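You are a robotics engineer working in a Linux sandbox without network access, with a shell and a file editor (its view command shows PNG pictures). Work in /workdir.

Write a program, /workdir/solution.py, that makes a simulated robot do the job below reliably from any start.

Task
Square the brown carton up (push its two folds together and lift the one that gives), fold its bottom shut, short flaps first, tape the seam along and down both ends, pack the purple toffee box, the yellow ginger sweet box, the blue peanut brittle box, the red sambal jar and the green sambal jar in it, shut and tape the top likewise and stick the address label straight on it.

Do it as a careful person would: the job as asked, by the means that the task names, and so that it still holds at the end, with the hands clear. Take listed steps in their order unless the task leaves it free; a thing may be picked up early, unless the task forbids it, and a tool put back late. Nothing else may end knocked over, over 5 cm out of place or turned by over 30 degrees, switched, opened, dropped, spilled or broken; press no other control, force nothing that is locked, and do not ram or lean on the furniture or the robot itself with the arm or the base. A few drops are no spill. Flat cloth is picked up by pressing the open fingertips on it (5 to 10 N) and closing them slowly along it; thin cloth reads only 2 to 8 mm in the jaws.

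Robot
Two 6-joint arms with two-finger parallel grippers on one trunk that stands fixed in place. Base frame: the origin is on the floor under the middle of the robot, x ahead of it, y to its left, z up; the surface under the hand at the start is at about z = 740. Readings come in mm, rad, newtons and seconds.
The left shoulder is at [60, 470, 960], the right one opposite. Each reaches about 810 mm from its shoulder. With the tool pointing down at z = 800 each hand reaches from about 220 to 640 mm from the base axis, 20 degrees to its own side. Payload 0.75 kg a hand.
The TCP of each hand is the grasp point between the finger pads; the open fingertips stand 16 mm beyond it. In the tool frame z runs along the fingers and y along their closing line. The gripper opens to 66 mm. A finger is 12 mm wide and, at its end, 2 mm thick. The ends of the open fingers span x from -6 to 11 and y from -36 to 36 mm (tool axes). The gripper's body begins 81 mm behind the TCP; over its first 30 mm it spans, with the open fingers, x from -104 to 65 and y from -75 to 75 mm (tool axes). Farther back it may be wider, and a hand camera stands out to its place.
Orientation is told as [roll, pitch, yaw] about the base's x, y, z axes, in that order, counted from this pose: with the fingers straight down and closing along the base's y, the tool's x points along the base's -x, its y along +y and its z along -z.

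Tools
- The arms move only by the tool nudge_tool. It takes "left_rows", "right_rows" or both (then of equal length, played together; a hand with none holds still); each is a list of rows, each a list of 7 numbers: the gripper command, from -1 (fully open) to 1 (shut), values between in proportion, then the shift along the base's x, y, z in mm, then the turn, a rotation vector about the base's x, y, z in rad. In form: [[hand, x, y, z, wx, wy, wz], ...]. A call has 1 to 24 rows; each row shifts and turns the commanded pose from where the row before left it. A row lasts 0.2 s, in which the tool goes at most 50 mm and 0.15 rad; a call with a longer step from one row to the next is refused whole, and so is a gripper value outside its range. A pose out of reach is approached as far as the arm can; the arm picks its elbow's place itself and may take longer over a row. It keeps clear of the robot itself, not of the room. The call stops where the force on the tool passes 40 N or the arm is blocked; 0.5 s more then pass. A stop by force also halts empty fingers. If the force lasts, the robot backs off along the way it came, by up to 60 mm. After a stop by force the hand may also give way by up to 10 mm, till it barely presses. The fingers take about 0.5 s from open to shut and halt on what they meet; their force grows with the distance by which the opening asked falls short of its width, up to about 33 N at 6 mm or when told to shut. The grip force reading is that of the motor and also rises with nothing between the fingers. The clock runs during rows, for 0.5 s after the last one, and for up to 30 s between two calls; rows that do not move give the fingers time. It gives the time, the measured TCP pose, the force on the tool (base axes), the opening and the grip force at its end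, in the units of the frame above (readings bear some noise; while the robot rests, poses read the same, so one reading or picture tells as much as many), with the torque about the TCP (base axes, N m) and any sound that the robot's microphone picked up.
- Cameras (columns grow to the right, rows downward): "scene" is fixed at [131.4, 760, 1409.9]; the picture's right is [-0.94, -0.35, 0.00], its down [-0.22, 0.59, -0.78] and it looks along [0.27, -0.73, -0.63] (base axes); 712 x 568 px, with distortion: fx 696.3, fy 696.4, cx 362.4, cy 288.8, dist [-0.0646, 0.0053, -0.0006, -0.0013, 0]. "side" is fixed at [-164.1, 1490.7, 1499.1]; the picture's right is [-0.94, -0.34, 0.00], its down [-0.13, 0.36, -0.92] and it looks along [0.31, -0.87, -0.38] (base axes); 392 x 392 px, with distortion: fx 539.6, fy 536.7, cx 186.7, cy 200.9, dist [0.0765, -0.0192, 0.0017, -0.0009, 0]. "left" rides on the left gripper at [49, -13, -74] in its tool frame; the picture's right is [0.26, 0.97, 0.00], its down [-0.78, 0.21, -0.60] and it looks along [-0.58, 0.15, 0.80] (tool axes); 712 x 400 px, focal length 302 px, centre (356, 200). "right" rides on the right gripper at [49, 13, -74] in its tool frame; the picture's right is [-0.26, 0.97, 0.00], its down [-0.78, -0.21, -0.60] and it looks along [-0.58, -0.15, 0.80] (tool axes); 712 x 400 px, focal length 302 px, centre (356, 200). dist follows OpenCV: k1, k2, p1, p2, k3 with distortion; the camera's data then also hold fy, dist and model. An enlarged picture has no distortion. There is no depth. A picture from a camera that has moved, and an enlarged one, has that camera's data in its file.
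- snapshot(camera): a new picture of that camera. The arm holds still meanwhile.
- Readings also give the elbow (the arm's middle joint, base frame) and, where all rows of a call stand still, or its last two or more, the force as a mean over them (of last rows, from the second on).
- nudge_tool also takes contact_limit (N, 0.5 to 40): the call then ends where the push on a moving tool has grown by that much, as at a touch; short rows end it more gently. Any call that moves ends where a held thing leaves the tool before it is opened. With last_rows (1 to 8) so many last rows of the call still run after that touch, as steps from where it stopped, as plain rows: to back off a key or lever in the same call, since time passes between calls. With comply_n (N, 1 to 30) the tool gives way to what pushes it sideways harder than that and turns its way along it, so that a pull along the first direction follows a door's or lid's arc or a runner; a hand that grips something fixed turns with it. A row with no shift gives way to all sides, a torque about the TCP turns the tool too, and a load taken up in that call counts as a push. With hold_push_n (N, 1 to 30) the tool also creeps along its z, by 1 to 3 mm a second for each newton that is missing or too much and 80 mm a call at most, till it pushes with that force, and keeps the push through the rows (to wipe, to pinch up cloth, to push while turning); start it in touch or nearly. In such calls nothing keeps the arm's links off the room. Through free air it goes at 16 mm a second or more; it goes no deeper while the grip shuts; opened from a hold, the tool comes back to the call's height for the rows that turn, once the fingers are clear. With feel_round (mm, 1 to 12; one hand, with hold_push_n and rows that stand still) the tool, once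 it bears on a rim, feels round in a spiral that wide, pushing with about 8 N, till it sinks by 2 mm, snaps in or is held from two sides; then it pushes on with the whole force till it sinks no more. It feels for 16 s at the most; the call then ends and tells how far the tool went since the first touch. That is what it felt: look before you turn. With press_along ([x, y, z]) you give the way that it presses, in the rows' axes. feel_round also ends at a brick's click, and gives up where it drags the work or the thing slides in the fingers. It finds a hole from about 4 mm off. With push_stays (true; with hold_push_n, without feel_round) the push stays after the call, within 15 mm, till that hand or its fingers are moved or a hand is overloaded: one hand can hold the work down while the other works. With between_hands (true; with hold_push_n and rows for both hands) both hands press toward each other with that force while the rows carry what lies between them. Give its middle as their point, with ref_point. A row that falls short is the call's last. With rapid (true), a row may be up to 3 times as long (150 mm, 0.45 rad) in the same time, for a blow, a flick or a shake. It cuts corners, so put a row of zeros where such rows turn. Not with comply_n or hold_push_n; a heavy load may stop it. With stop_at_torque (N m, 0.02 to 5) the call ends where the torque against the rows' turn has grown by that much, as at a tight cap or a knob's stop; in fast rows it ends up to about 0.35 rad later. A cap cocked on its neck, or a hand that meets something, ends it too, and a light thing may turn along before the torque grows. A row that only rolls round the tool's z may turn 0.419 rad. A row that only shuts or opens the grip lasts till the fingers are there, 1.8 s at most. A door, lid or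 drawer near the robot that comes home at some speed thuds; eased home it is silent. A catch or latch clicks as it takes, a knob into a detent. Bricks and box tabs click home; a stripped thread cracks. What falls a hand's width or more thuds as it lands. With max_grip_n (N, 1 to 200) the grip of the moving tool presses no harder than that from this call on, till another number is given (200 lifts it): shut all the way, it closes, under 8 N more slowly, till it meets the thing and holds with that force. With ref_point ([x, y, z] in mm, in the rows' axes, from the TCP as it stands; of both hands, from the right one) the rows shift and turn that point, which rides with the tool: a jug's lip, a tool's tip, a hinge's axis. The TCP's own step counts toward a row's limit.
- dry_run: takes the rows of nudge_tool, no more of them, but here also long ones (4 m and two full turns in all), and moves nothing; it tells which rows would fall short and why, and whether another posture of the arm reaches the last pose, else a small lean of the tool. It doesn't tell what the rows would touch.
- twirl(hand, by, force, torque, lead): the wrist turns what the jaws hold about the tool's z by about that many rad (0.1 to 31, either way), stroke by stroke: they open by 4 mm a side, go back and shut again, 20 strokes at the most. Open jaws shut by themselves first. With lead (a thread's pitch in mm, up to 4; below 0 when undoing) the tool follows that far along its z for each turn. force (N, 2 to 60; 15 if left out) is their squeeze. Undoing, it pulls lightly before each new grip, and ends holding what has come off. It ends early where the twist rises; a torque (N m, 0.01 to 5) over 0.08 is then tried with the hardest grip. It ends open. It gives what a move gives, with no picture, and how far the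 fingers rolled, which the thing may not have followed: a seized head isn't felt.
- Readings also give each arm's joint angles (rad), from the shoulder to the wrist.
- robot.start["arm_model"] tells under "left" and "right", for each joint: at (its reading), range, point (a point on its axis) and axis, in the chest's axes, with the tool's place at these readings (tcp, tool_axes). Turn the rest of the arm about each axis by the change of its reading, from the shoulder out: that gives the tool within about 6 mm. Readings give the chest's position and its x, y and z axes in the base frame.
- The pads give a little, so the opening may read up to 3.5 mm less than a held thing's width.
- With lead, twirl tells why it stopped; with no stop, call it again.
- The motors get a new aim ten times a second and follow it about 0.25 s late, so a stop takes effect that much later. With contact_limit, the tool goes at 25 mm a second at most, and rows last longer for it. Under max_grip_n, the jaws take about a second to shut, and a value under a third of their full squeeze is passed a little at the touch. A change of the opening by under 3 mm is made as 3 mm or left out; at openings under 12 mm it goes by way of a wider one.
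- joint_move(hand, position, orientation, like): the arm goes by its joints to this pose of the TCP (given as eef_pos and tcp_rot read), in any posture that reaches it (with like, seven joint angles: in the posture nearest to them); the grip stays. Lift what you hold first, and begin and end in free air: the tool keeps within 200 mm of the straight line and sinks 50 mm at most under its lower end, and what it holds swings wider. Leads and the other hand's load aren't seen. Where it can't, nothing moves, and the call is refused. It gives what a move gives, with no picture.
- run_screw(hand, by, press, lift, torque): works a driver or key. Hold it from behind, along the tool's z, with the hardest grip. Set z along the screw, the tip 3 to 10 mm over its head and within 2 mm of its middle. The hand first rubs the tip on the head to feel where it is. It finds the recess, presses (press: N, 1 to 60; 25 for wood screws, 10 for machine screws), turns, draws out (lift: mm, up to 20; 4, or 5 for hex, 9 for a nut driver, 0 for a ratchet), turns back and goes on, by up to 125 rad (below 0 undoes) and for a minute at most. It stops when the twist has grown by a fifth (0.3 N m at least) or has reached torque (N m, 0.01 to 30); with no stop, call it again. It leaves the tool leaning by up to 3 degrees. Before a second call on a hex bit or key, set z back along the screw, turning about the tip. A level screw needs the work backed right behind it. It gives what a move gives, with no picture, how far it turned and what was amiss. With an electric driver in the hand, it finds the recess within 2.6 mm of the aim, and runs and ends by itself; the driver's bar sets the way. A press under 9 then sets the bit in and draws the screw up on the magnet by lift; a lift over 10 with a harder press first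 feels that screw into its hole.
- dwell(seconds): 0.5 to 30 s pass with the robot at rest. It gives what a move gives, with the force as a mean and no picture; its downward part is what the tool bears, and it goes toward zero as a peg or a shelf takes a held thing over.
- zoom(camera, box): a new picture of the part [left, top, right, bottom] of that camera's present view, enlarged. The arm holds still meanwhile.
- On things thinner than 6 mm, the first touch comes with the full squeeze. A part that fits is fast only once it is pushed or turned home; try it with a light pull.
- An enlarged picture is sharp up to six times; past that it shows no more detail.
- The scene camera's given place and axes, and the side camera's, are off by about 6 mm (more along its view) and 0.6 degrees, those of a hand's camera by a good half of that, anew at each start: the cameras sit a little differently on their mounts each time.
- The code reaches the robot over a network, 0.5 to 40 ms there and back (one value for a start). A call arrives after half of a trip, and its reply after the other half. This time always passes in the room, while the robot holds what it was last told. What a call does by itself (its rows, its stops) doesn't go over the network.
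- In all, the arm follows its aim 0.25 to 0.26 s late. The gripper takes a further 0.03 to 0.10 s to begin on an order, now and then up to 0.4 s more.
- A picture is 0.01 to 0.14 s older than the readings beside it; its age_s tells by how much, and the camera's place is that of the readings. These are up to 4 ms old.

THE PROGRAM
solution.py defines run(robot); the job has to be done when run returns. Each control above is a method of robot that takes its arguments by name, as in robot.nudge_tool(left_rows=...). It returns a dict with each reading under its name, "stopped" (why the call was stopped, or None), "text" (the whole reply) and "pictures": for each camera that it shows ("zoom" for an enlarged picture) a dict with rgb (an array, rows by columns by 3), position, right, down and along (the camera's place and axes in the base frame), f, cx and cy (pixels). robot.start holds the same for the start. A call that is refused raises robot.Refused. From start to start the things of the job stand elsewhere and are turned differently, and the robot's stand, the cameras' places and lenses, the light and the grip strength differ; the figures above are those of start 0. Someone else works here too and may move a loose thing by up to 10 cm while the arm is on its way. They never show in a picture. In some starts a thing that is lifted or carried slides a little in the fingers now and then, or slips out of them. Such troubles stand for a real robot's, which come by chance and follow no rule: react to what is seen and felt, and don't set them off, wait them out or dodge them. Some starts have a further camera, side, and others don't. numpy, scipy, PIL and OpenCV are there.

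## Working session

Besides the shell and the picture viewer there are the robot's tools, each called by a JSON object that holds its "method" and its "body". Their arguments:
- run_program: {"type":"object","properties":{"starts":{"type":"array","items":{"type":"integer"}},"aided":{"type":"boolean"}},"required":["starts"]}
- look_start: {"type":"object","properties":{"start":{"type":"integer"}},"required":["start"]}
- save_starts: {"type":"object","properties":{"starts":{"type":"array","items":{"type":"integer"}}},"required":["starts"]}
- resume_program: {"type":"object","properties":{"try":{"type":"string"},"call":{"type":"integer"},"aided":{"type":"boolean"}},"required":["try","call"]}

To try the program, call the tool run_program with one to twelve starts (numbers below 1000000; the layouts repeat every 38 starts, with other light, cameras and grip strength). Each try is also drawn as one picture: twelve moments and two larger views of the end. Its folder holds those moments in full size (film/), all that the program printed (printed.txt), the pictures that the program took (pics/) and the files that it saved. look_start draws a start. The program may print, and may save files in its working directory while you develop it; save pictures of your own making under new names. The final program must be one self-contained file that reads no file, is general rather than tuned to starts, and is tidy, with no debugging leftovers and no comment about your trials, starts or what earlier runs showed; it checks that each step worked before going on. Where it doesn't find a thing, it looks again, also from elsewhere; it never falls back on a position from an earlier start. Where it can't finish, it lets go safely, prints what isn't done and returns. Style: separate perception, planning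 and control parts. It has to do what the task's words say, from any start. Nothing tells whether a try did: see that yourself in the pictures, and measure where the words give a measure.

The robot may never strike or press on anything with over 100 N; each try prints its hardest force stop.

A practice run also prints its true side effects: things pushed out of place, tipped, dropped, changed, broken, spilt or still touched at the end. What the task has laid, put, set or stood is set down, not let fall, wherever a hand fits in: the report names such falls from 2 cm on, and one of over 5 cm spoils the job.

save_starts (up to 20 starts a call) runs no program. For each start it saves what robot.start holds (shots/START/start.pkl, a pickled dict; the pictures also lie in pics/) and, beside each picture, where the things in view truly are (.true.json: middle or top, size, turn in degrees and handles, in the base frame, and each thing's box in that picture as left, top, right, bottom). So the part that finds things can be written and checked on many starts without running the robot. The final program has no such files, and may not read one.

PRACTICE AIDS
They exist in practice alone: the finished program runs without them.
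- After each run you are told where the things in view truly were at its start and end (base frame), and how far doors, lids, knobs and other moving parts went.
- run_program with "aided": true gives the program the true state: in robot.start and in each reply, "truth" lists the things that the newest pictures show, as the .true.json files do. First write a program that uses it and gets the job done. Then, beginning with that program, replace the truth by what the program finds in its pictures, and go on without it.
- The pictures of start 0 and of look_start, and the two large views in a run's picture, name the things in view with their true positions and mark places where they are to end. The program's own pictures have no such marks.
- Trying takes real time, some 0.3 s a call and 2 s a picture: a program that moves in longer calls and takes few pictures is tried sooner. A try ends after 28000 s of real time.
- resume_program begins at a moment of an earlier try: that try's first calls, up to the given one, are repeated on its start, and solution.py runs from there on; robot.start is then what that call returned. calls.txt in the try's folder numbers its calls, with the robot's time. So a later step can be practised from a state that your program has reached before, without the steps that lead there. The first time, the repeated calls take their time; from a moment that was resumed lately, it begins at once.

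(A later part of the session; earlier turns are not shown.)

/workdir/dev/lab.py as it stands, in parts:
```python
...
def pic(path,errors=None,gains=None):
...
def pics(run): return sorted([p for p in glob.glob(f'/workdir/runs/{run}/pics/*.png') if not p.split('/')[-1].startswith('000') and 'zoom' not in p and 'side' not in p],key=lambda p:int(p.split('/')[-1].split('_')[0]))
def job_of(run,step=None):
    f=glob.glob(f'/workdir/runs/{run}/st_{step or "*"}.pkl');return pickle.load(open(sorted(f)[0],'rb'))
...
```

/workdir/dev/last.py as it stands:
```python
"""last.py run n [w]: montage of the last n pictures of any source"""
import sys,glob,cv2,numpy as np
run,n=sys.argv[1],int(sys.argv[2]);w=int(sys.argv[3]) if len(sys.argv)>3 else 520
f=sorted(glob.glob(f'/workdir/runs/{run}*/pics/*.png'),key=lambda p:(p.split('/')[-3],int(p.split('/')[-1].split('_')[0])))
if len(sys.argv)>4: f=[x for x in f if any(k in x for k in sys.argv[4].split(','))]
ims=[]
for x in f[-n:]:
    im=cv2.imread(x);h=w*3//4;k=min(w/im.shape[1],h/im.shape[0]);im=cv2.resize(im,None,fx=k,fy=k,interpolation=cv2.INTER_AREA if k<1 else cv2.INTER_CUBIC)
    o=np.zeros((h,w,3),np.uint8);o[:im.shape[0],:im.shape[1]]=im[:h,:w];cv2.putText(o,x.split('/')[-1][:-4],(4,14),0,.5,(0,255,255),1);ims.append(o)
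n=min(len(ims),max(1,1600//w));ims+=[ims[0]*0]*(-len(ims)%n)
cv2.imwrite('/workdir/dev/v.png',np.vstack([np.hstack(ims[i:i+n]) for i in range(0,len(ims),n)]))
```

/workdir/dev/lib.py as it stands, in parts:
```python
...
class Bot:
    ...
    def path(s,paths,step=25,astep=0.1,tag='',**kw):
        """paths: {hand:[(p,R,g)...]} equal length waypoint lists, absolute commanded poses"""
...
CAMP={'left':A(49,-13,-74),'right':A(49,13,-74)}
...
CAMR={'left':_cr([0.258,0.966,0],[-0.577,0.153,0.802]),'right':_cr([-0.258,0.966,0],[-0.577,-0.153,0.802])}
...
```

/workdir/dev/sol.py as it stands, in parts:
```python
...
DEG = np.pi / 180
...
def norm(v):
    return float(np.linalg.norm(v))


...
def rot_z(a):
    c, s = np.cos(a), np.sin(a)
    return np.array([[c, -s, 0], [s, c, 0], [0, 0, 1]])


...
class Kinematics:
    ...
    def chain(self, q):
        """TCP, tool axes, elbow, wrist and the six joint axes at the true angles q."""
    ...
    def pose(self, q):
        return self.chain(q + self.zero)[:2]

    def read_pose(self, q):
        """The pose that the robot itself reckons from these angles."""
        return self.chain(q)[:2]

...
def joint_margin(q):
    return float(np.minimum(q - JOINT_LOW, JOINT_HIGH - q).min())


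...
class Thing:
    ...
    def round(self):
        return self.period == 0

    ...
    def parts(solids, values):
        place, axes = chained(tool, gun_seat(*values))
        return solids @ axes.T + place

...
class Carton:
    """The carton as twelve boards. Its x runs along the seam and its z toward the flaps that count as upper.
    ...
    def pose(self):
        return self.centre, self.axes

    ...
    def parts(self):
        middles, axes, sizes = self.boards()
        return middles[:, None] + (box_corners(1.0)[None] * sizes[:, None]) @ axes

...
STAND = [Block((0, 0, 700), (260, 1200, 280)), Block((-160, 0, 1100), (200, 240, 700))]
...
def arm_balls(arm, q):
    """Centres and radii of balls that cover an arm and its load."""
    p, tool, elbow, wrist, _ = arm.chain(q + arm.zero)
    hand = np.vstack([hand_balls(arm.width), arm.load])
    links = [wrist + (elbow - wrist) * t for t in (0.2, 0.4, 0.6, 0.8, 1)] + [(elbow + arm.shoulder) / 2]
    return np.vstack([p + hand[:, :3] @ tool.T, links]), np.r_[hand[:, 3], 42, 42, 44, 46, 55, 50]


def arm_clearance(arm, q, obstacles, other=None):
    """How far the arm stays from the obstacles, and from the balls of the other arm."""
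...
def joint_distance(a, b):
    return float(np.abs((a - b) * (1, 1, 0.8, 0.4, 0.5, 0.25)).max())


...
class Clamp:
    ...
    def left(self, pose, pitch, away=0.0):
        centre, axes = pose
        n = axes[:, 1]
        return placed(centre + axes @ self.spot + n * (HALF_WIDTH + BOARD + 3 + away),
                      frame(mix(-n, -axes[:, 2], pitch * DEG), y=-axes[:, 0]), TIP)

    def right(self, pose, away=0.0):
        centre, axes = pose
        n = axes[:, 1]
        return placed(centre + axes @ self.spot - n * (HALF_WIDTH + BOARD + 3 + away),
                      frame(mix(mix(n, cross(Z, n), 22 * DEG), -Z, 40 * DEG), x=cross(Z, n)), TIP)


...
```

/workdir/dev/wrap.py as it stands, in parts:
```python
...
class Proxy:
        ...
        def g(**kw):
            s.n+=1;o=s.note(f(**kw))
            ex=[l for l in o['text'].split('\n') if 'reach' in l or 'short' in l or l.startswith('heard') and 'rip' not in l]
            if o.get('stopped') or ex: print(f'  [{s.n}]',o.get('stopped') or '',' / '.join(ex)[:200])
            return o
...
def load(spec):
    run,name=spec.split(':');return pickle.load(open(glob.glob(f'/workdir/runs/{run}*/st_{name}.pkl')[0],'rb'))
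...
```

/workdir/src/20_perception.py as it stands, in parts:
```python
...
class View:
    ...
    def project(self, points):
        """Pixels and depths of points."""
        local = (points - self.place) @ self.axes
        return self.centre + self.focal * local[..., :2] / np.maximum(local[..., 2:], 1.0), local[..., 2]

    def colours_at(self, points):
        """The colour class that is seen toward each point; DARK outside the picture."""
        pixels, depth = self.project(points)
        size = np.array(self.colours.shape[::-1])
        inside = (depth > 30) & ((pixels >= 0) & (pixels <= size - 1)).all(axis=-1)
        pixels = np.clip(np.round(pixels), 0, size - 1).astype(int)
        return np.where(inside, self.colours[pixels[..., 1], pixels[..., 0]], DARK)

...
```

View /workdir/dev/v.png

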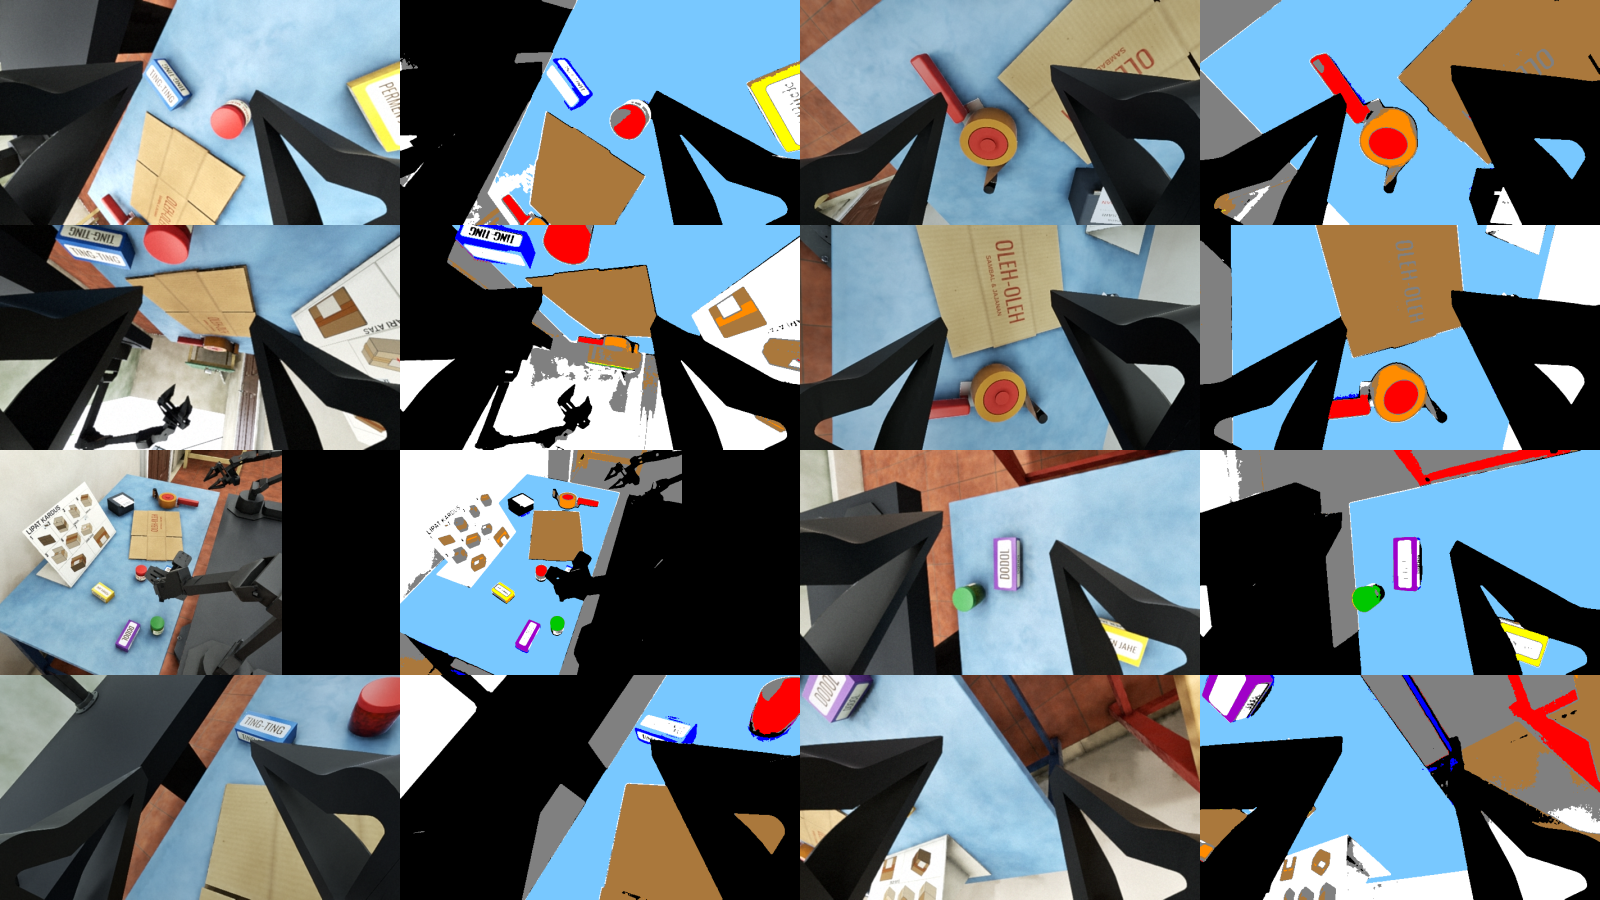

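```bash
cd /workdir; sed -n 62,104p runs/093_start20/calls.txt | tr '\n' ';'; cat runs/093_start20/printed.txt | tail -5; python3 dev/last.py 093_start20 6 520; python3 - <<'E'
import sys;sys.path.insert(0,'dev')
from wrap import *
j,n,T=load('093_start20:fail');print(T['red sambal jar']);print(j.left.now,j.left.width)
E
```

```text
62 79.9 s snapshot;63 79.9 s snapshot;64 84.7 s nudge_tool;65 86.4 s nudge_tool;66 87.1 s nudge_tool;67 87.1 s snapshot;68 88.2 s nudge_tool;69 89.5 s nudge_tool;70 92.2 s nudge_tool;71 93.8 s nudge_tool;72 94.5 s joint_move;73 95.4 s nudge_tool;74 97.1 s nudge_tool;75 98.5 s nudge_tool;76 99.6 s nudge_tool;77 100.9 s nudge_tool;78 102.2 s nudge_tool;79 104.4 s nudge_tool;80 104.4 s snapshot;81 105.5 s nudge_tool;82 106.2 s nudge_tool;83 107.5 s nudge_tool;84 110.0 s nudge_tool;85 111.8 s nudge_tool;86 113.4 s nudge_tool;87 114.8 s nudge_tool;88 115.9 s nudge_tool;89 117.0 s nudge_tool;90 118.1 s nudge_tool;91 120.1 s nudge_tool;92 120.1 s snapshot;93 120.9 s nudge_tool;94 121.6 s nudge_tool;95 122.3 s nudge_tool;96 123.7 s nudge_tool;97 126.0 s nudge_tool;98 127.7 s nudge_tool;99 130.0 s nudge_tool;100 130.3 s nudge_tool;101 131.0 s joint_move;102 131.1 s snapshot;{'name': 'red sambal jar', 'centre': [591.0, 485.0, 765.0], 'size': [51.0, 51.0, 60.0], 'yaw': 88.0, 'tilt': 89, 'foot_top_z': [729.0, 801.0]}
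(array([534.5, 462.7, 868.5]), array([[ 0., -1.,  0.],
       [-1., -0., -0.],
       [ 0., -0., -1.]])) 25.5
```

View /workdir/dev/v.png

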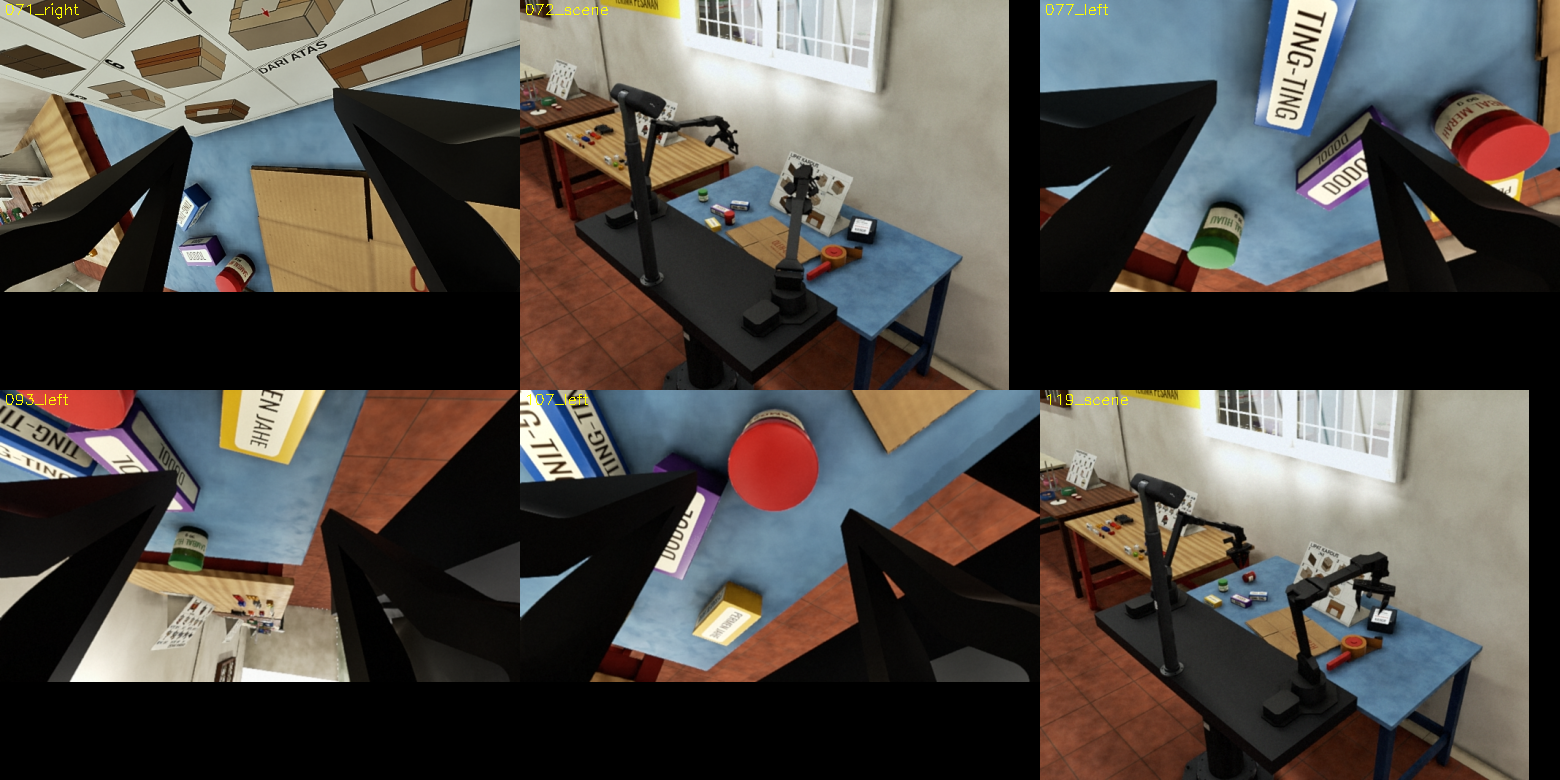

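```bash
cd /workdir; python3 - <<'E'
import sys;sys.path.insert(0,'dev')
from wrap import *
j,n,T=load('093_start9:fail');a=j.left
for nm,q in (('q',a.q),('sent',a.sent)): print(nm,arm_clearance(a,q,STAND),a.pose(q)[0],a.pose(q)[1][:,2])
R=pickle.load(open('runs/093_start9/rec.pkl','rb'))
for r in [r for r in R if r[0]=='left'][-14:]: print(round(arm_clearance(a,r[1]-a.zero,STAND)),round(arm_clearance(a,r[2]-a.zero,STAND)),a.read_pose(r[1])[0],a.read_pose(r[2])[0])
j,n,T=load('093_start13:fail');b=j.place.blank;print(b.place,b.yaw/DEG,b.found)
j,n,T=load('093_start28:fail');b=j.place.label;print(b.place,b.yaw/DEG,b.found,j.right.now,j.right.force,j.label_hand.axes)
E
tail -32 runs/093_start3/log.txt | cut -c1-200; tail -8 runs/093_start28/log.txt| cut -c1-200;  python3 dev/last.py 093_start13 4 400; cp dev/v.png dev/m0.png;python3 dev/last.py 093_start3 4 400; cp dev/v.png dev/m1.png; python3 dev/last.py 093_start28 4 400; python3 -c "
import cv2,numpy as np
cv2.imwrite('dev/v.png',np.vstack([cv2.imread('dev/'+f) for f in ('m0.png','m1.png','v.png')]))"
```

```text
q 38.21058774306952 [250.8 -35.  771.7] [ 0.2 -0.3 -0.9]
sent 44.0119024141308 [253.1 -39.7 782.2] [ 0.2 -0.3 -0.9]
42 37 [251.4 -43.2 783.2] [246.8 -40.3 780.2]
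39 34 [251.5 -44.7 775.9] [246.9 -40.  773.5]
31 34 [247.4 -35.1 758. ] [247.1 -40.7 773.8]
34 35 [247.1 -40.7 773.8] [247.1 -41.2 776.4]
40 35 [249.3 -45.8 784.8] [247.3 -41.2 776.4]
31 34 [247.4 -35.1 758. ] [246.4 -41.6 776.4]
34 35 [246.4 -41.6 776.4] [246.8 -42.1 776.9]
41 35 [248.5 -46.6 787.4] [246.9 -42.  776.9]
31 34 [247.4 -35.1 758. ] [245.8 -42.5 776. ]
34 34 [245.8 -42.5 776. ] [245.5 -42.1 775.8]
41 34 [247.9 -47.6 787. ] [245.7 -42.1 775.8]
31 34 [247.4 -35.1 758. ] [245.6 -42.5 775.3]
34 34 [245.6 -42.5 775.3] [245.6 -42.9 775.8]
40 34 [247.8 -47.6 786.4] [245.6 -42.9 775.8]
[461.   73.3 740. ] -1.3988687562184687 (np.float64(25133.30000370741), np.float64(0.7714973309895895))
[ 691.5 -197.7  740. ] -31.547530754100126 (np.float64(14310.0), np.float64(0.9420299395627159)) (array([ 648.9, -271.2,  838.8]), array([[-0.9,  0.3,  0.4],
       [ 0.5,  0.5,  0.7],
       [ 0. ,  0.8, -0.6]])) [-4.6 -1.4  3.9] [[ 0.   0.6  0.8]
 [ 1.   0.   0. ]
 [ 0.   0.8 -0.6]]
   M[403 -89 794] yaw-36 cor90 up[0 0 0 0] lo[90 90 90 90] sh0.95 | T[350, -155, 792] 143/90 w89~,89~ B 90~ 90~ 90~ 90~ T 1~ 0~ -0 1~
== bring_back call 472 sim 633 real 1011 T[350, -155, 792] 143/90 w89~,89~ B 90~ 90~ 90~ 90~ T 1~ 0~ -0 1~
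  take L[-123   21  117]m[ 1  1 -2]F[ 0 -1  1] R[126   6 116]m[-4  2 -1]F[0 1 1] T[350, -155, 792] 143/90 w89,89 B 90 90 90~ 90~ T 1 0 -0 1
  20 L[-86  28 112]m[ 0 -6  3]F[-7  2  0] R[ 87   8 106]m[-2  0  9]F[6 5 1] T[349, -155, 792] 143/90 w89,89 B 90 90~ 90~ 90~ T 19 19 -0 1
  45 L[-61  27 100]m[ 0 -4  3]F[-7  4  2] R[70  4 97]m[-9  3  5]F[7 4 1] T[347, -156, 792] 143/90 w89,89 B 90 90~ 90~ 90~ T 40 43 -0 1
  70 L[-44  24  80]m[ 0 -2 -1]F[-2  1  4] R[53  5 80]m[-9  3 -1]F[5 1 3] T[347, -156, 792] 143/90 w89,89 B 90 90~ 90~ 90~ T 63 66 -0 1
  88 L[-38  24  62]m[-1 -1 -1]F[0 1 4] R[40  8 64]m[-1 -1 -4]F[ 3 -1  4] T[347, -156, 792] 143/90 w89,89 B 90~ 90 90~ 90~ T 81 83 -0 1
  115 L[-38  24  61]m[-2 -1  0]F[0 1 5] R[41  9 23]m[ 2 -1  3]F[3 3 2] T[347, -156, 792] 143/90 w89,89 B 90 90~ 90~ 90 T 114 84 -0~ 1
  135 L[-39  24  60]m[-1 -1  0]F[1 0 4] R[50 10  5]m[ 5 -1 -1]F[-1  3  2] T[347, -156, 792] 143/90 w89,89~ B 90 90~ 90 90 T 129 84 -0~ 1
  148 L[-38  24  60]m[-1 -1  0]F[1 1 4] R[63 11 -4]m[ 3 -1 -4]F[-3  0  2] T[347, -156, 792] 143/90 w89,89~ B 90 90~ 90 90 T 141 84 -0~ 1
  148 L[-38  24  60]m[-1 -1  0]F[1 1 4] R[65  8 -7]m[ 1  1 -1]F[-3 -1  2] T[347, -156, 792] 143/90 w89,89~ B 90 90~ 90 90 T 145 84 -0~ 1
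  96 L[-39  24  49]m[-1 -1  2]F[0 2 3] R[ 37   7 140]m[5 0 6]F[ 1  0 -1] T[347, -156, 792] 143/90 w89~,89 B 90~ 90 90~ 90 T 88 93 -0 1
  take L[-39  23  50]m[-1 -1  1]F[0 2 4] R[  0 -84 119]m[ 0  0 -5]F[1 1 1] T[347, -156, 792] 143/90 w89~,89 B 90~ 90 90~ 90 T 88 93 -0 1
  15 L[-39  23  49]m[-1  0  1]F[-2  1  3] R[  1 -52 118]m[-1 -2 -1]F[ 0 -7  1] T[353, -152, 792] 144/90 w89~,89 B 90~ 90 90~ 90 T 88 93 12 1
  35 L[-39  23  48]m[0 0 3]F[-1  1  3] R[  2 -32 112]m[ 0 -1 -3]F[-1 -5  5] T[354, -151, 792] 144/90 w89~,89 B 90~ 90 90~ 90 T 88 93 29 1
  55 L[-39  23  48]m[0 0 3]F[0 2 4] R[  3 -17  94]m[-1  1  2]F[ 1 -3  6] T[354, -151, 792] 144/90 w89~,89 B 90~ 90 90~ 90 T 88 93 51 1
  72 L[-39  23  48]m[0 0 3]F[-1  2  4] R[ 3 -8 79]m[0 1 1]F[0 0 7] T[354, -151, 792] 144/90 w89~,89 B 90~ 90 90~ 90 T 89 93 69 1
  88 L[-39  23  48]m[0 0 3]F[-1  1  3] R[ 4 -4 61]m[0 1 2]F[0 2 5] T[354, -151, 792] 144/90 w89~,89 B 90~ 90 90~ 90 T 90 94 88 1
  90 L[-39  23  48]m[0 0 3]F[-1  1  3] R[ 4 -4 60]m[0 1 2]F[1 2 5] T[354, -151, 792] 144/90 w89~,89 B 90~ 90 90~ 90 T 90 94 89 1
   M[407 -84 794] yaw-35 cor90 up[90 86 90  0] lo[90 90 90 90] sh0.98 | T[354, -151, 792] 144/90 w89,89~ B 90 90~ 90 90~ T 90 90 90 1
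  take L[-58  81 125]m[ -2   3 -11]F[0 0 1] R[  4 -11  58]m[-1  2  3]F[-1  2 17] T[354, -151, 792] 144/90 w89,89~ B 90 90~ 90 90~ T 90 90 90 1
  15 L[-65  44 116]m[4 8 0]F[-5  8  1] R[  4 -11  58]m[-1  2  3]F[-1  1 16] T[354, -151, 792] 144/90 w89,89~ B 90 90~ 90 90~ T 90 90 90 20
  35 L[-65  27 108]m[3 4 2]F[-4  4  5] R[  4 -11  58]m[-1  2  3]F[ 0  1 16] T[354, -151, 792] 144/90 w89,89~ B 90 90~ 90 90~ T 90 90 90 37
  55 L[-61  18  95]m[-1 -3  1]F[0 3 6] R[  4 -11  58]m[-1  2  3]F[-1  1 16] T[354, -151, 792] 144/90 w89,89 B 90~ 90~ 90 90~ T 90 90 90 51
  72 L[-62   8  80]m[-1 -2  0]F[-3  3  8] R[  5 -11  58]m[-1  2  3]F[ 1  1 16] T[354, -151, 792] 144/90 w89,89 B 90~ 90~ 90 90~ T 90 90 90 68
  88 L[-60   7  76]m[ -3  -6 -13]F[-12   7  20] R[  4 -13  57]m[-1  3  4]F[ 1 -2 16] T[354, -151, 792] 144/90 w89,89 B 90~ 90~ 90 90~ T 90 90 90 74
  90 L[-60   7  73]m[ -4  -5 -12]F[-18  10  26] R[  4 -13  57]m[-1  4  4]F[ 0  0 17] T[354, -151, 792] 144/90 w89,89 B 90~ 90~ 90 90~ T 90 90 90 76
  both L[-55   3  67]m[ -5  -3 -13]F[-16  10  30] R[  4 -13  56]m[-1  4  5]F[ 0 -1 17] T[354, -152, 792] 144/90 w89,89 B 90~ 90~ 90 90~ T 90 90 90 76
  [537] stopped in row 12 (right hand): the arm was blocked (hand on something outside); the commanded pose is now the measured one 
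FAIL Touch('an arm could not go on: stopped in row 12 (right hand): the arm was blocked (hand on something outside); the commanded pose is now the measured one') @ shut_top:1728 > straddle:1695 > foll
== fail 539
T[344, -166, 792] 143/90 w89,89 B 90~ 90 90~ 90~ T 89 89 81 78
  [606]  heard: snap
  [-240  110   10] R[-247    2  101]m[ 7 -2  9]F[ 0  0 -7] true[-257   -3  107] w22 L[-45  59  53] T[349, -152, 792] 145/90  snap
== tape_top call 618 sim 824 real 1430 T[350, -148, 792] 146/90 w88~,88 B 90~ 90~ 90~ 90 T 90 90 90 90
   label [ 691.5 -197.7  740. ] -31.55 (np.float64(14310.0), np.float64(0.9420299395627159))
  [630] stopped in row 3 (right hand): the force on the tool passed its limit at 52 N (the readings are from after the stop); the commanded pose is now the measured one 
FAIL Touch('an arm could not go on: stopped in row 3 (right hand): the force on the tool passed its limit at 52 N (the readings are from after the stop); the command @ take_label:1933 > line:1259 > fo
== fail 631
T[350, -148, 792] 146/90 w88,88~ B 90 90~ 90~ 90~ T 90 90~ 90 90
```

View /workdir/dev/v.png

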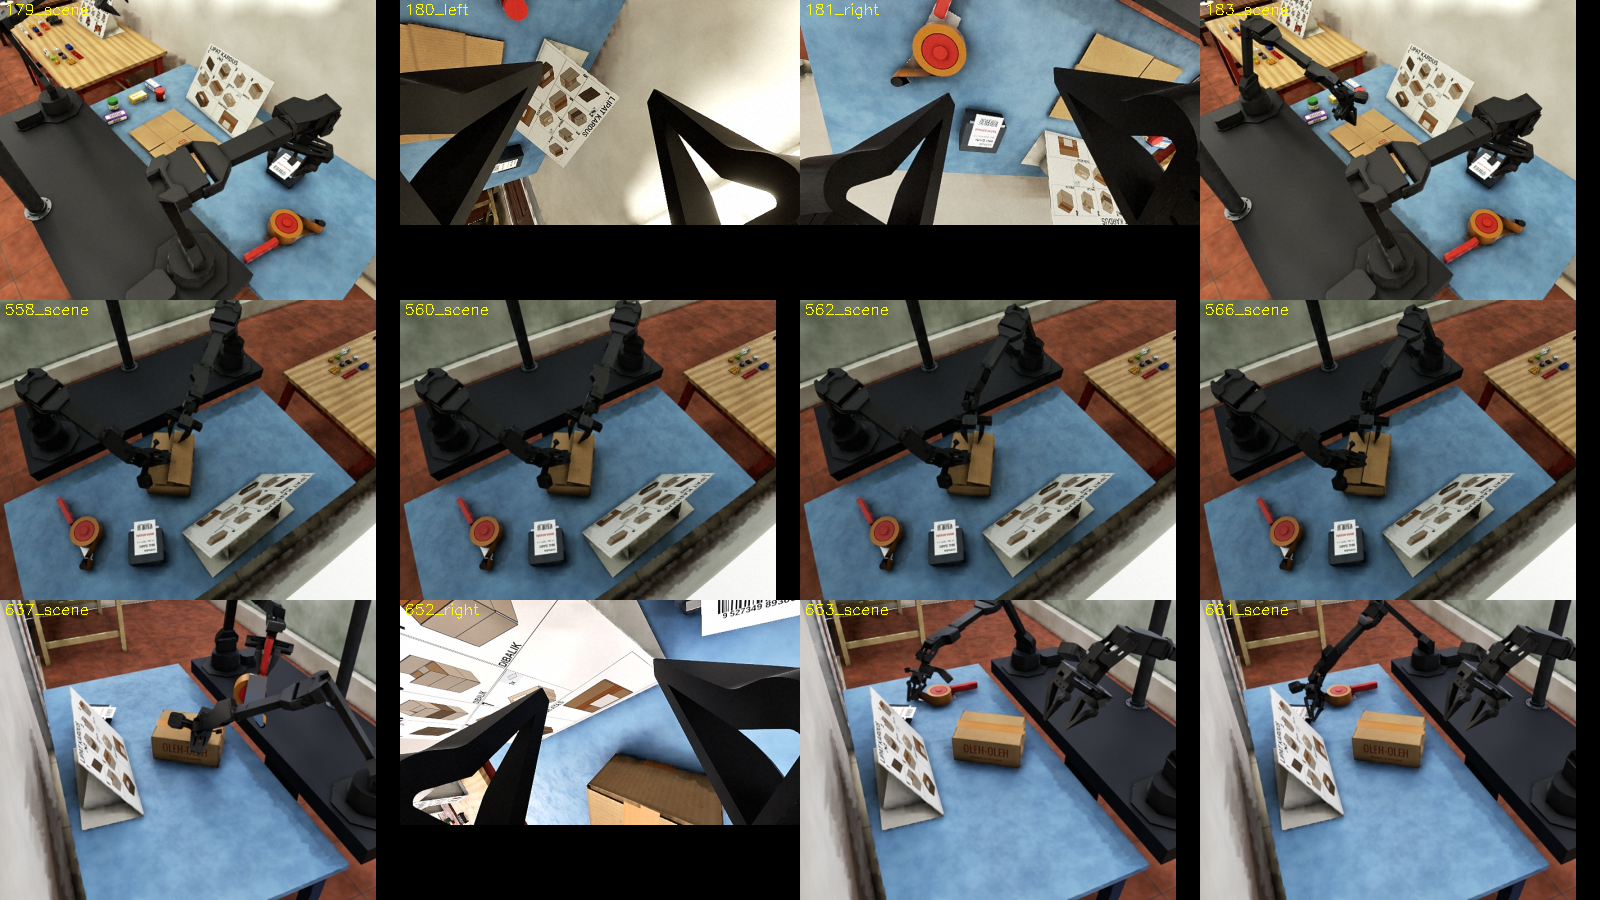

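```bash
cd /workdir/dev; cat mkwatch.py; cat > mkwatch2.py <<'E'
from lab import *
np.set_printoptions(precision=2)
rng=np.random.default_rng(1)
gx,gy=np.meshgrid(np.arange(220,580,30.),np.arange(-300,260,30.));G=np.c_[gx.ravel(),gy.ravel(),0*gx.ravel()+745]
c=Carton(vec(400,-80,876),rot_z(WORK_YAW),np.pi/2);c2=Carton(vec(370,70,794),rot_z(0),np.pi/2);c3=Carton(vec(395,-110,828),np.column_stack([-Y,Z,-X]),np.pi/2)
P=[G]+[k.parts().reshape(-1,3) for k in (c,c2,c3)]
OB=[TABLE_BLOCK,*STAND,*UNSEEN,c,c2,c3]
for side in SIDES:
    MK=cv2.imread('mask.png',0)[:,712*(side=='right'):][:,:712];a=Arm(side);a.width=66
    def cover(q):
        p,R=a.chain(q)[:2];C=R@lib.CAMR[side];o=[]
        for pts in P:
            d=(pts-p-R@lib.CAMP[side])@C;u=356+301.5*d[:,0]/d[:,2];v=200+301.5*d[:,1]/d[:,2]
            ok=(d[:,2]>50)&(u>4)&(u<708)&(v>4)&(v<396)&(MK[np.clip(v,0,399).astype(int),np.clip(u,0,711).astype(int)]>0);o.append(ok.mean())
        return np.array(o)
    def cost(q):
        pts,r=arm_balls(a,q);p=a.chain(q)[0]
        return -cover(q)@(2,1,1,1)+max(0,90-arm_clearance(a,q,OB))/30+max(0,(170 if side=='left' else 230)-(-a.sign*pts[:,1]-r).min())/60+max(0,.35-joint_margin(q))*3+max(0,.6-q[4])*2+.25*joint_distance(q,vec(*WATCH[side]))+norm(p-vec(400,0,800))/700
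    q=vec(*WATCH[side]);print(side,'now',cover(q),cost(q),a.chain(q)[0],(MK>0).mean());b=cost(q)
    for i in range(9000):
        n=q+rng.normal(0,1,6)*rng.choice([.03,.1,.5])*(rng.random(6)<.6);k=cost(n)
        if k<b: q,b=n,k
    print(side,q,cover(q),b,a.chain(q)[0],a.chain(q)[1][:,2])
E
python3 mkwatch2.py
```

```text
from wrap import *
import lib
np.set_printoptions(precision=2,suppress=True,linewidth=200)
rng=np.random.default_rng(1)
OB=[TABLE_BLOCK,*STAND,Block((760,55,800),(300,480,200)),Block((800,55,900),(260,480,240)),Block((500,0,770),(700,1500,100)),Block((390,-30,835),(400,440,200))]
G=np.c_[rng.uniform(250,540,300),rng.uniform(-200,130,300),rng.uniform(740,930,300)];SC=vec(131,760,1410)
for side in SIDES:
    MK=cv2.imread('mask.png',0)[:,712*(side=='right'):][:,:712];a=Arm(side);a.width=66;sg=-a.sign;C=[]
    for i in range(60000):
        p=vec(rng.uniform(200,600),sg*rng.uniform(100,600),rng.uniform(850,1250))
        R=rot(np.r_[rng.uniform(-1.2,1.2,2),0])@rot_z(rng.uniform(-3,3))@lib.R0
        Cx=R@lib.CAMR[side];P=p+R@lib.CAMP[side];d=(G-P)@Cx;u=356+301.5*d[:,0]/d[:,2];v=200+301.5*d[:,1]/d[:,2]
        ok=(d[:,2]>50)&(u>8)&(u<704)&(v>8)&(v<392)&(MK[np.clip(v,0,399).astype(int),np.clip(u,0,711).astype(int)]==0)
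        if ok.mean()<.6: continue
        S=a.solutions((p,R))
        if not S or joint_margin(S[0])<.1 or abs(S[0][3])>1.5 or S[0][4]<.35: continue
        q=S[0];pts,r=arm_balls(a,q)
        if arm_clearance(a,q,OB)<60 or (sg*pts[:,1]-r).min()<100: continue
        ray=(G-SC)/np.linalg.norm(G-SC,axis=1)[:,None];w=pts-SC;dist=np.linalg.norm(np.cross(ray[:,None],w[None]),axis=2);hid=(dist<r+8).any(1).mean()
        C.append((ok.mean()-2*hid-norm(P-G.mean(0))/2500-.03*abs(q[5]),ok.mean(),hid,q,p,P,R[:,2],R[:,0]))
    C.sort(key=lambda c:-c[0])
    for c in C[:6]: print(side,f'{c[1]:.2f} {c[2]:.2f}',c[3],c[4].round(),c[5].round(),c[6],c[7])
left now [0.11 0.33 0.08 0.17] 0.029397727386236472 [ 446.02  425.07 1204.48] 0.6648630617977528
left [ 0.05 -0.05  1.61  0.36  1.64 -1.68] [1. 1. 1. 1.] -4.274347193867706 [ 389.26  382.69 1076.39] [-0.08 -0.35 -0.93]
right now [0.31 0.47 0.05 0.33] -0.6268605786505418 [ 331.31 -508.64 1101.14] 0.6524051966292135
right [ 0.   -0.21  1.78  0.27  1.62 -1.53] [0.99 1.   1.   0.96] -4.161962450677414 [ 346.44 -414.78 1073.84] [-0.05  0.27 -0.96]
```

```bash
cd /workdir; for s in 3 28; do grep -E "seat|bring|start|M\[|land" runs/093_start$s/log.txt | cut -c1-150; done; ls runs/093_start28/pics | grep -E "left|right" | grep png | tail -8 | tr '\n' ' '; python3 - <<'E'
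import cv2,numpy as np,glob
P='runs/093_start28/pics/'
L=sorted(glob.glob(P+'5*_left.png'))[-1];R=L.replace('left','right');R=sorted(glob.glob(P+'5*_right.png'))[-1]
a=cv2.resize(cv2.imread(P+'661_scene.png')[170:340,280:500],(712,550),interpolation=cv2.INTER_CUBIC)
b=cv2.resize(cv2.imread(P+'652_right.png')[200:400,280:640],(712,400))
cv2.imwrite('dev/v.png',np.hstack([np.vstack([cv2.imread(L),cv2.imread(R)]),np.vstack([a[75:475],b])]))
E
```

```text
   M[403 -32 829] yaw-89 cor90 up[0 0 0 0] lo[0 0 0 0] sh0.99 | T[402, -28, 742] -89/0 w90~,90~ B 0~ 0~ 0~ 0~ T 0~ 0~ 0~ 0~
   M[398 -80 876] yaw-38 cor82 up[0 0 0 0] lo[0 0 0 0] sh0.98 | T[334, -136, 876] -37/90 w82~,82~ B 0~ 0 0 -1~ T 0~ 0~ 0~ 0~
   M[388 -75 876] yaw-38 cor90 up[86 86  0  0] lo[0 0 0 0] sh0.99 | T[333, -140, 876] -36/90 w88,88 B 85 89 -0 -1 T 0~ 0 0~ 0~
   seat 38.94 [-5.5  8.3] 51208.0 0.98
   M[387 -77 876] yaw-36 cor90 up[90 90 90 90] lo[0 0 0 0] sh1.00 | T[334, -144, 878] -36/90 w88,88~ B 90 90 90 90 T -0 0~ 3~ 0~
  bring R[172 -19  78]m[ 0  1 -2]F[-3 -3 -6] true[173  -3  81] w22 L[-61   2  54] T[334, -144, 878] -36/90 
  start R[148   1  -7]m[ 2 -1  1]F[ 2  2 -4] true[148  15  -4] w22 L[-61   2  54] T[334, -144, 878] -36/90 
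  land R[137  -3  -7]m[1 3 1]F[ 6  3 -3] true[140  12  -3] w22 L[-62   0  54] T[333, -144, 877] -36/90 
  land R[114   0  62]m[-2  0  4]F[ 2  3 -2] true[117  17  66] w22 L[-63  -1  54] T[331, -145, 877] -36/90 
  land R[-131    0   38]m[-7  0  8]F[-4  3 -4] true[-134   11   40] w22 L[-45  62  52] T[333, -142, 876] -36/90 
   M[382  70 794] yaw1 cor90 up[0 0 0 0] lo[90 90 90 90] sh0.99 | T[382, -12, 792] -179/90 w89~,89~ B 90~ 90~ 90~ 90~ T -0~ 0~ -0~ 1
   M[403 -89 794] yaw-36 cor90 up[0 0 0 0] lo[90 90 90 90] sh0.95 | T[350, -155, 792] 143/90 w89~,89~ B 90~ 90~ 90~ 90~ T 1~ 0~ -0 1~
== bring_back call 472 sim 633 real 1011 T[350, -155, 792] 143/90 w89~,89~ B 90~ 90~ 90~ 90~ T 1~ 0~ -0 1~
   M[407 -84 794] yaw-35 cor90 up[90 86 90  0] lo[90 90 90 90] sh0.98 | T[354, -151, 792] 144/90 w89,89~ B 90 90~ 90 90~ T 90 90 90 1
   M[391 -33 829] yaw-94 cor91 up[0 0 0 0] lo[0 0 0 0] sh0.99 | T[383, -35, 742] -94/0 w90~,90 B -0~ 0~ 0~ 0~ T -0~ 0~ 0~ 0~
   M[398 -79 876] yaw-40 cor83 up[0 0 0 0] lo[0 0 0 0] sh0.99 | T[328, -139, 876] -38/90 w82~,82 B -0~ 0 0 -1~ T -0~ 0~ 0~ 0~
   M[397 -70 876] yaw-42 cor90 up[86 86  0  0] lo[0 0 0 0] sh0.99 | T[331, -139, 876] -40/90 w88,88 B 91 88 -1 -2 T -0 0~ 0~ 0~
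   seat 47.91 [-2.3  1.8] 50550.0 0.95
   M[398 -76 876] yaw-38 cor90 up[90 90 90 90] lo[0 0 0 0] sh1.00 | T[334, -143, 876] -38/90 w88,88~ B 91 90 90 90 T -0 0~ 0~ -1~
  bring R[169   2  81]m[ 1 -1 -3]F[-4 -4 -7] true[173   9  81] w22 L[-62   5  56] T[334, -143, 876] -38/90 
  start R[150  -1  -8]m[0 1 2]F[-2 -2 -4] true[154   7  -7] w22 L[-62   5  56] T[334, -143, 876] -38/90 
  land R[135  -4 -17]m[ 2  4 11]F[ 6  4 -4] true[140   4 -17] w22 L[-62   5  56] T[334, -143, 876] -38/90 
  land R[116   1  65]m[-4 -1  1]F[2 3 0] true[124  11  65] w22 L[-62   5  56] T[333, -143, 876] -38/90  rip
  land R[-134   -1   39]m[-3  1  7]F[-6  4 -4] true[-131    4   38] w22 L[-43  62  56] T[335, -140, 876] -38/90 
   M[388  72 794] yaw2 cor90 up[0 0 0 0] lo[90 90 90 90] sh0.98 | T[384, -16, 792] 180/90 w88~,88~ B 90~ 90~ 90~ 90~ T -0~ 0~ 0~ 1
   M[403 -86 794] yaw-37 cor90 up[0 0 0 0] lo[90 90 90 90] sh0.97 | T[343, -158, 792] 143/90 w88~,88~ B 90~ 90~ 90~ 90~ T -0 0~ 0 1~
== bring_back call 479 sim 664 real 1075 T[343, -158, 792] 143/90 w88~,88~ B 90~ 90~ 90~ 90~ T -0 0~ 0 1~
   M[409 -81 794] yaw-35 cor90 up[90 86 90  0] lo[90 90 90 90] sh0.98 | T[349, -153, 792] 145/90 w88,88~ B 90 90~ 90 90~ T 90 90 90 1
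   seat 48.28 [-2.   2.8] 45501.0 0.95
   M[404 -75 794] yaw-32 cor90 up[90 90 90 90] lo[90 90 90 90] sh0.98 | T[349, -153, 792] 145/90 w88~,88 B 90~ 90~ 90~ 90 T 90 90 90 90
  bring R[183  -4  83]m[-1  0 -5]F[-3 -3 -5] true[179  18  86] w22 L[-49   2  53] T[349, -153, 792] 145/90 
  start R[149   1  -6]m[ 1 -1  0]F[ 0 -1 -3] true[145  20  -2] w22 L[-49   2  53] T[349, -152, 792] 145/90 
  land R[136  -8 -18]m[ 1  8 12]F[ 5  3 -4] true[134  11 -15] w22 L[-49   2  53] T[349, -152, 792] 145/90 
  land R[114   0  62]m[-2  0  4]F[ 3  4 -2] true[113  17  65] w22 L[-49   2  53] T[349, -152, 792] 145/90 
  land R[-131    1   41]m[-7 -1  6]F[-5  3 -5] true[-138    2   44] w22 L[-45  59  52] T[349, -152, 792] 145/90 
507_left.png 508_right.png 553_left.png 554_right.png 576_right.png 587_left.png 588_right.png 652_right.png 
```

View /workdir/dev/v.png

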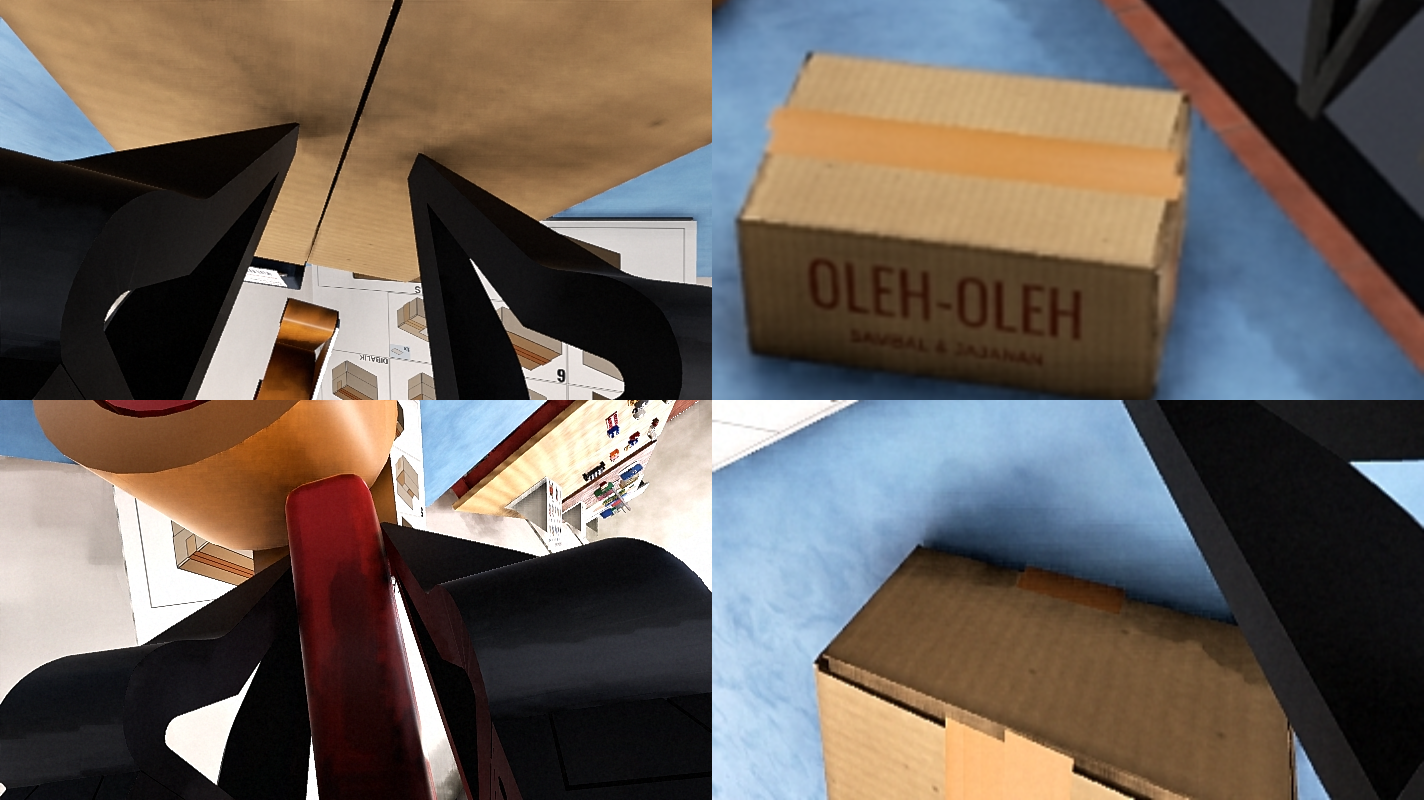

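```bash
cd /workdir/dev; cat gun.py | head -20; grep -l snap ../runs/0[5-9]*/log.txt | while read f; do echo "# $f"; grep -nE "snap" $f | cut -c1-130; done 2>/dev/null | tail -40; python3 - <<'E'
from lab import *
ims=[]
for run in ('093_start28','093_start3'):
    j=job_of(run,'survey')[0];g=j.place.gun
    V=[pic(p,j.eyes.errors) for p in pics(run) if 'right' in p]
    a,b=np.meshgrid(np.arange(40,200,.4),np.arange(70,-90,-.4))
    o=[]
    for v in V:
        P=np.stack([a,b,a*0+50],-1)@rot_z(g.yaw).T+g.place;px,d=v.project(P)
        ok=(v.colours_at(P[::8,::8])!=DARK).mean()
        if v.place[2]>900 and d.min()>50: o.append((ok/d.mean()**.5,cv2.remap(v.rgb,*px.astype(np.float32).transpose(2,0,1),cv2.INTER_CUBIC)))
    for _,im in sorted(o,key=lambda x:-x[0])[:4]:
        im=im.copy();cv2.circle(im,(int((141-40)/.4),int(120/.4)),35,(0,255,0),1);ims.append(im)
cv2.imwrite('v.png',np.vstack([np.hstack(ims[:4]),np.hstack(ims[4:])])[...,::-1])
E
```

```text
from lib import *
def gun_true(b,T):
    g=b.truth['red tape gun'];C=A(*g['centre']);G=b.R('right')@T[0].T
    d=unit(C-A(*g['handles'][0]));d0=G@unit([93.6,17,0]);G=rv(np.cross(d0,d))@G
    return C+G@ROLLER,G
def rep(b,T,M,s,n,tag=''):
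    P,G=gun_true(b,T);p,R=b.p('right'),b.R('right');Pr=p+R@T[0].T@(ROLLER-T[1]);B=np.array([s,n,Z])
    print(tag,'roller true',B@(P-M),'read',B@(Pr-M),'gx',B@G[:,0]*57.3,'F',B@b.F('right'),'w',b.w('right'),'red tape gun' in b.fresh,b.truth['red tape gun']['yaw'],b.truth['red tape gun']['tilt'],'q',b.q('right')/D)
    return P-Pr
def roll_to(b,T,pts,s,**kw):
    """pts [(P,phi)]"""
    h='right';q=b.qc.get(h,b.q(h));Q=[];pt=T[0].T@(ROLLER-T[1])
    for P,ph in pts:
        q=softik(h,q,*gun_tool(P,ph*D,s,T),pt=pt);Q.append(q)
    return qpath(b,{h:Q},**kw)
class G:
    def __init__(g,robot,be=32,off=(-4,-8,33)):
        g.b=b=boot(robot);g.cam=b.snap('scene');b.g['right']=1;b.quiet=True
        g.M,g.s,g.n,w=box_true(b);T=gun_T(be*D,(-44,-17,-5));g.T=(T[0]@Rz(np.pi),T[1]);b.qc={};g.B=np.array([g.s,g.n,Z]);g.off=g.B.T@A(*off)
    def go(g,pts,pic=True,half=200,at=90):
29:-40,67,10 rd [-65.   -4.2  41.4] F [ 1.6 -3.9 -5.9] bias [-14.6  -1.6  14.3] dz 45 w 21.8 heard: snap 
# ../runs/055_start3/log.txt
5:200,70,-25 rd [197.2   2.9  79.4] F [-2.1 -3.9 -7. ] bias [ 2.1 -1.3  3.3] dz 15 w 22.1 heard: snap 
9:220,140,-10 rd [222.4   4.1 144.2] F [-0.8 -2.6 -5. ] bias [ 0.  -3.5  0. ] dz 15 w 21.8 heard: snap 
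14:220,140,-10 rd [220.6   4.4 143.5] F [-2.  -5.1 -6.8] bias [ 0.8 -3.8  0.2] dz 15 w 21.8 heard: snap 
19:200,70,-25 rd [199.    2.7  76.4] F [-2.5 -4.1 -6.8] bias [ 0.7 -1.   1.5] dz 15 w 21.8 heard: snap 
25:220,140,-10 rd [221.1   4.2 144.6] F [-2.2 -5.3 -6.7] bias [ 0.4 -3.  -0.1] dz 15 w 21.8 heard: snap 
30:220,140,-10 rd [222.8   4.1 145.7] F [-2.  -4.8 -6.5] bias [ 0.3 -3.6 -0.7] dz 15 w 21.8 heard: snap 
# ../runs/075_start26/log.txt
20:  [269] stopped in row 9 (right hand): the arm was blocked; the commanded pose is now the measured one heard: snap
# ../runs/076_start26/log.txt
15:  [-45  68  29] R[-48  -2  63]m[3 2 5]F[ 2 -2  0] true[-46 -12  65] w22 L[-45  62  54] T[351, -154, 876] -37/90 w88,88~ B 91 91
24:  [289]  heard: snap
25:  [-215   25   22] R[-215   -2   23]m[0 2 2]F[ 0  1 -6] true[-226  -17   26] w23 L[-45  62  55] T[352, -155, 876] -37/90 w88,88
26:  [-235   55   12] R[-235   -1   54]m[0 1 1]F[-1  1 -6] true[-240  -12   59] w22 L[-45  62  55] T[352, -155, 876] -37/90 w88,88
27:  [-240  110   10] R[-241    0  113]m[ 1  0 -3]F[ 0 -1 -6] true[-245  -10  118] w22 L[-45  62  54] T[352, -155, 876] -37/90 w88
# ../runs/078_start26/log.txt
24:  [288]  heard: snap
25:  [-215   25   22] R[-215   -2   21]m[0 2 4]F[-1  1 -4] true[-223  -13   25] w22 L[-44  62  54] T[352, -154, 876] -36/90 w88,88
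26:  [-235   55   12] R[-236    0   53]m[1 0 2]F[ 0  0 -6] true[-240   -8   58] w22 L[-45  62  54] T[352, -154, 876] -36/90 w88,88
27:  [-240  110   10] R[-241   -2  112]m[ 1  2 -2]F[ 0 -1 -7] true[-244   -8  117] w22 L[-44  62  55] T[352, -154, 876] -36/90 w88
# ../runs/079_start26/log.txt
22:  [296]  heard: snap
23:  [-240  110   10] R[-243    1  101]m[ 3 -1  9]F[-1 -1 -5] true[-245    6  105] w22 L[-44  63  55] T[350, -155, 876] -38/90  sn
# ../runs/080_start26/log.txt
22:  [286]  heard: snap
23:  [-240  110   10] R[-245    1  103]m[ 5 -1  7]F[ 0 -1 -7] true[-247    7  107] w22 L[-44  61  55] T[352, -155, 876] -38/90  sn
# ../runs/091_start26/log.txt
7:  [138  -6 -18] R[140   3   0]m[-3 -3 -6]F[ 1 -4 -4] true[134   8   3] w22 L[-54   0  53] T[360, -157, 792] 145/90  snap, rip
26:  [602]  heard: snap
27:  [-240  110   10] R[-242   -1   99]m[ 2  1 11]F[ 0  1 -6] true[-259    8  105] w22 L[-44  60  51] T[360, -157, 792] 145/90  sn
# ../runs/093_start28/log.txt
76:  [-138   22   50] R[-130    0   24]m[-8  0 -2]F[-7  2 -4] true[-133    4   20] w22 L[-43  62  55] T[336, -140, 876] -38/90  sn
78:  [323]  heard: snap
79:  [-240  110   10] R[-246   -1  114]m[ 6  1 -4]F[ 3 -4 -7] true[-248    5  118] w22 L[-43  62  55] T[336, -140, 876] -38/90  sn
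170:  [606]  heard: snap
171:  [-240  110   10] R[-247    2  101]m[ 7 -2  9]F[ 0  0 -7] true[-257   -3  107] w22 L[-45  59  53] T[349, -152, 792] 145/90  s
# ../runs/093_start3/log.txt
77:  [314]  heard: snap
78:  [-240  110   10] R[-245    1  108]m[ 5 -1  2]F[ 1 -2 -6] true[-253   12  109] w22 L[-45  63  52] T[333, -142, 876] -36/90  sn
```

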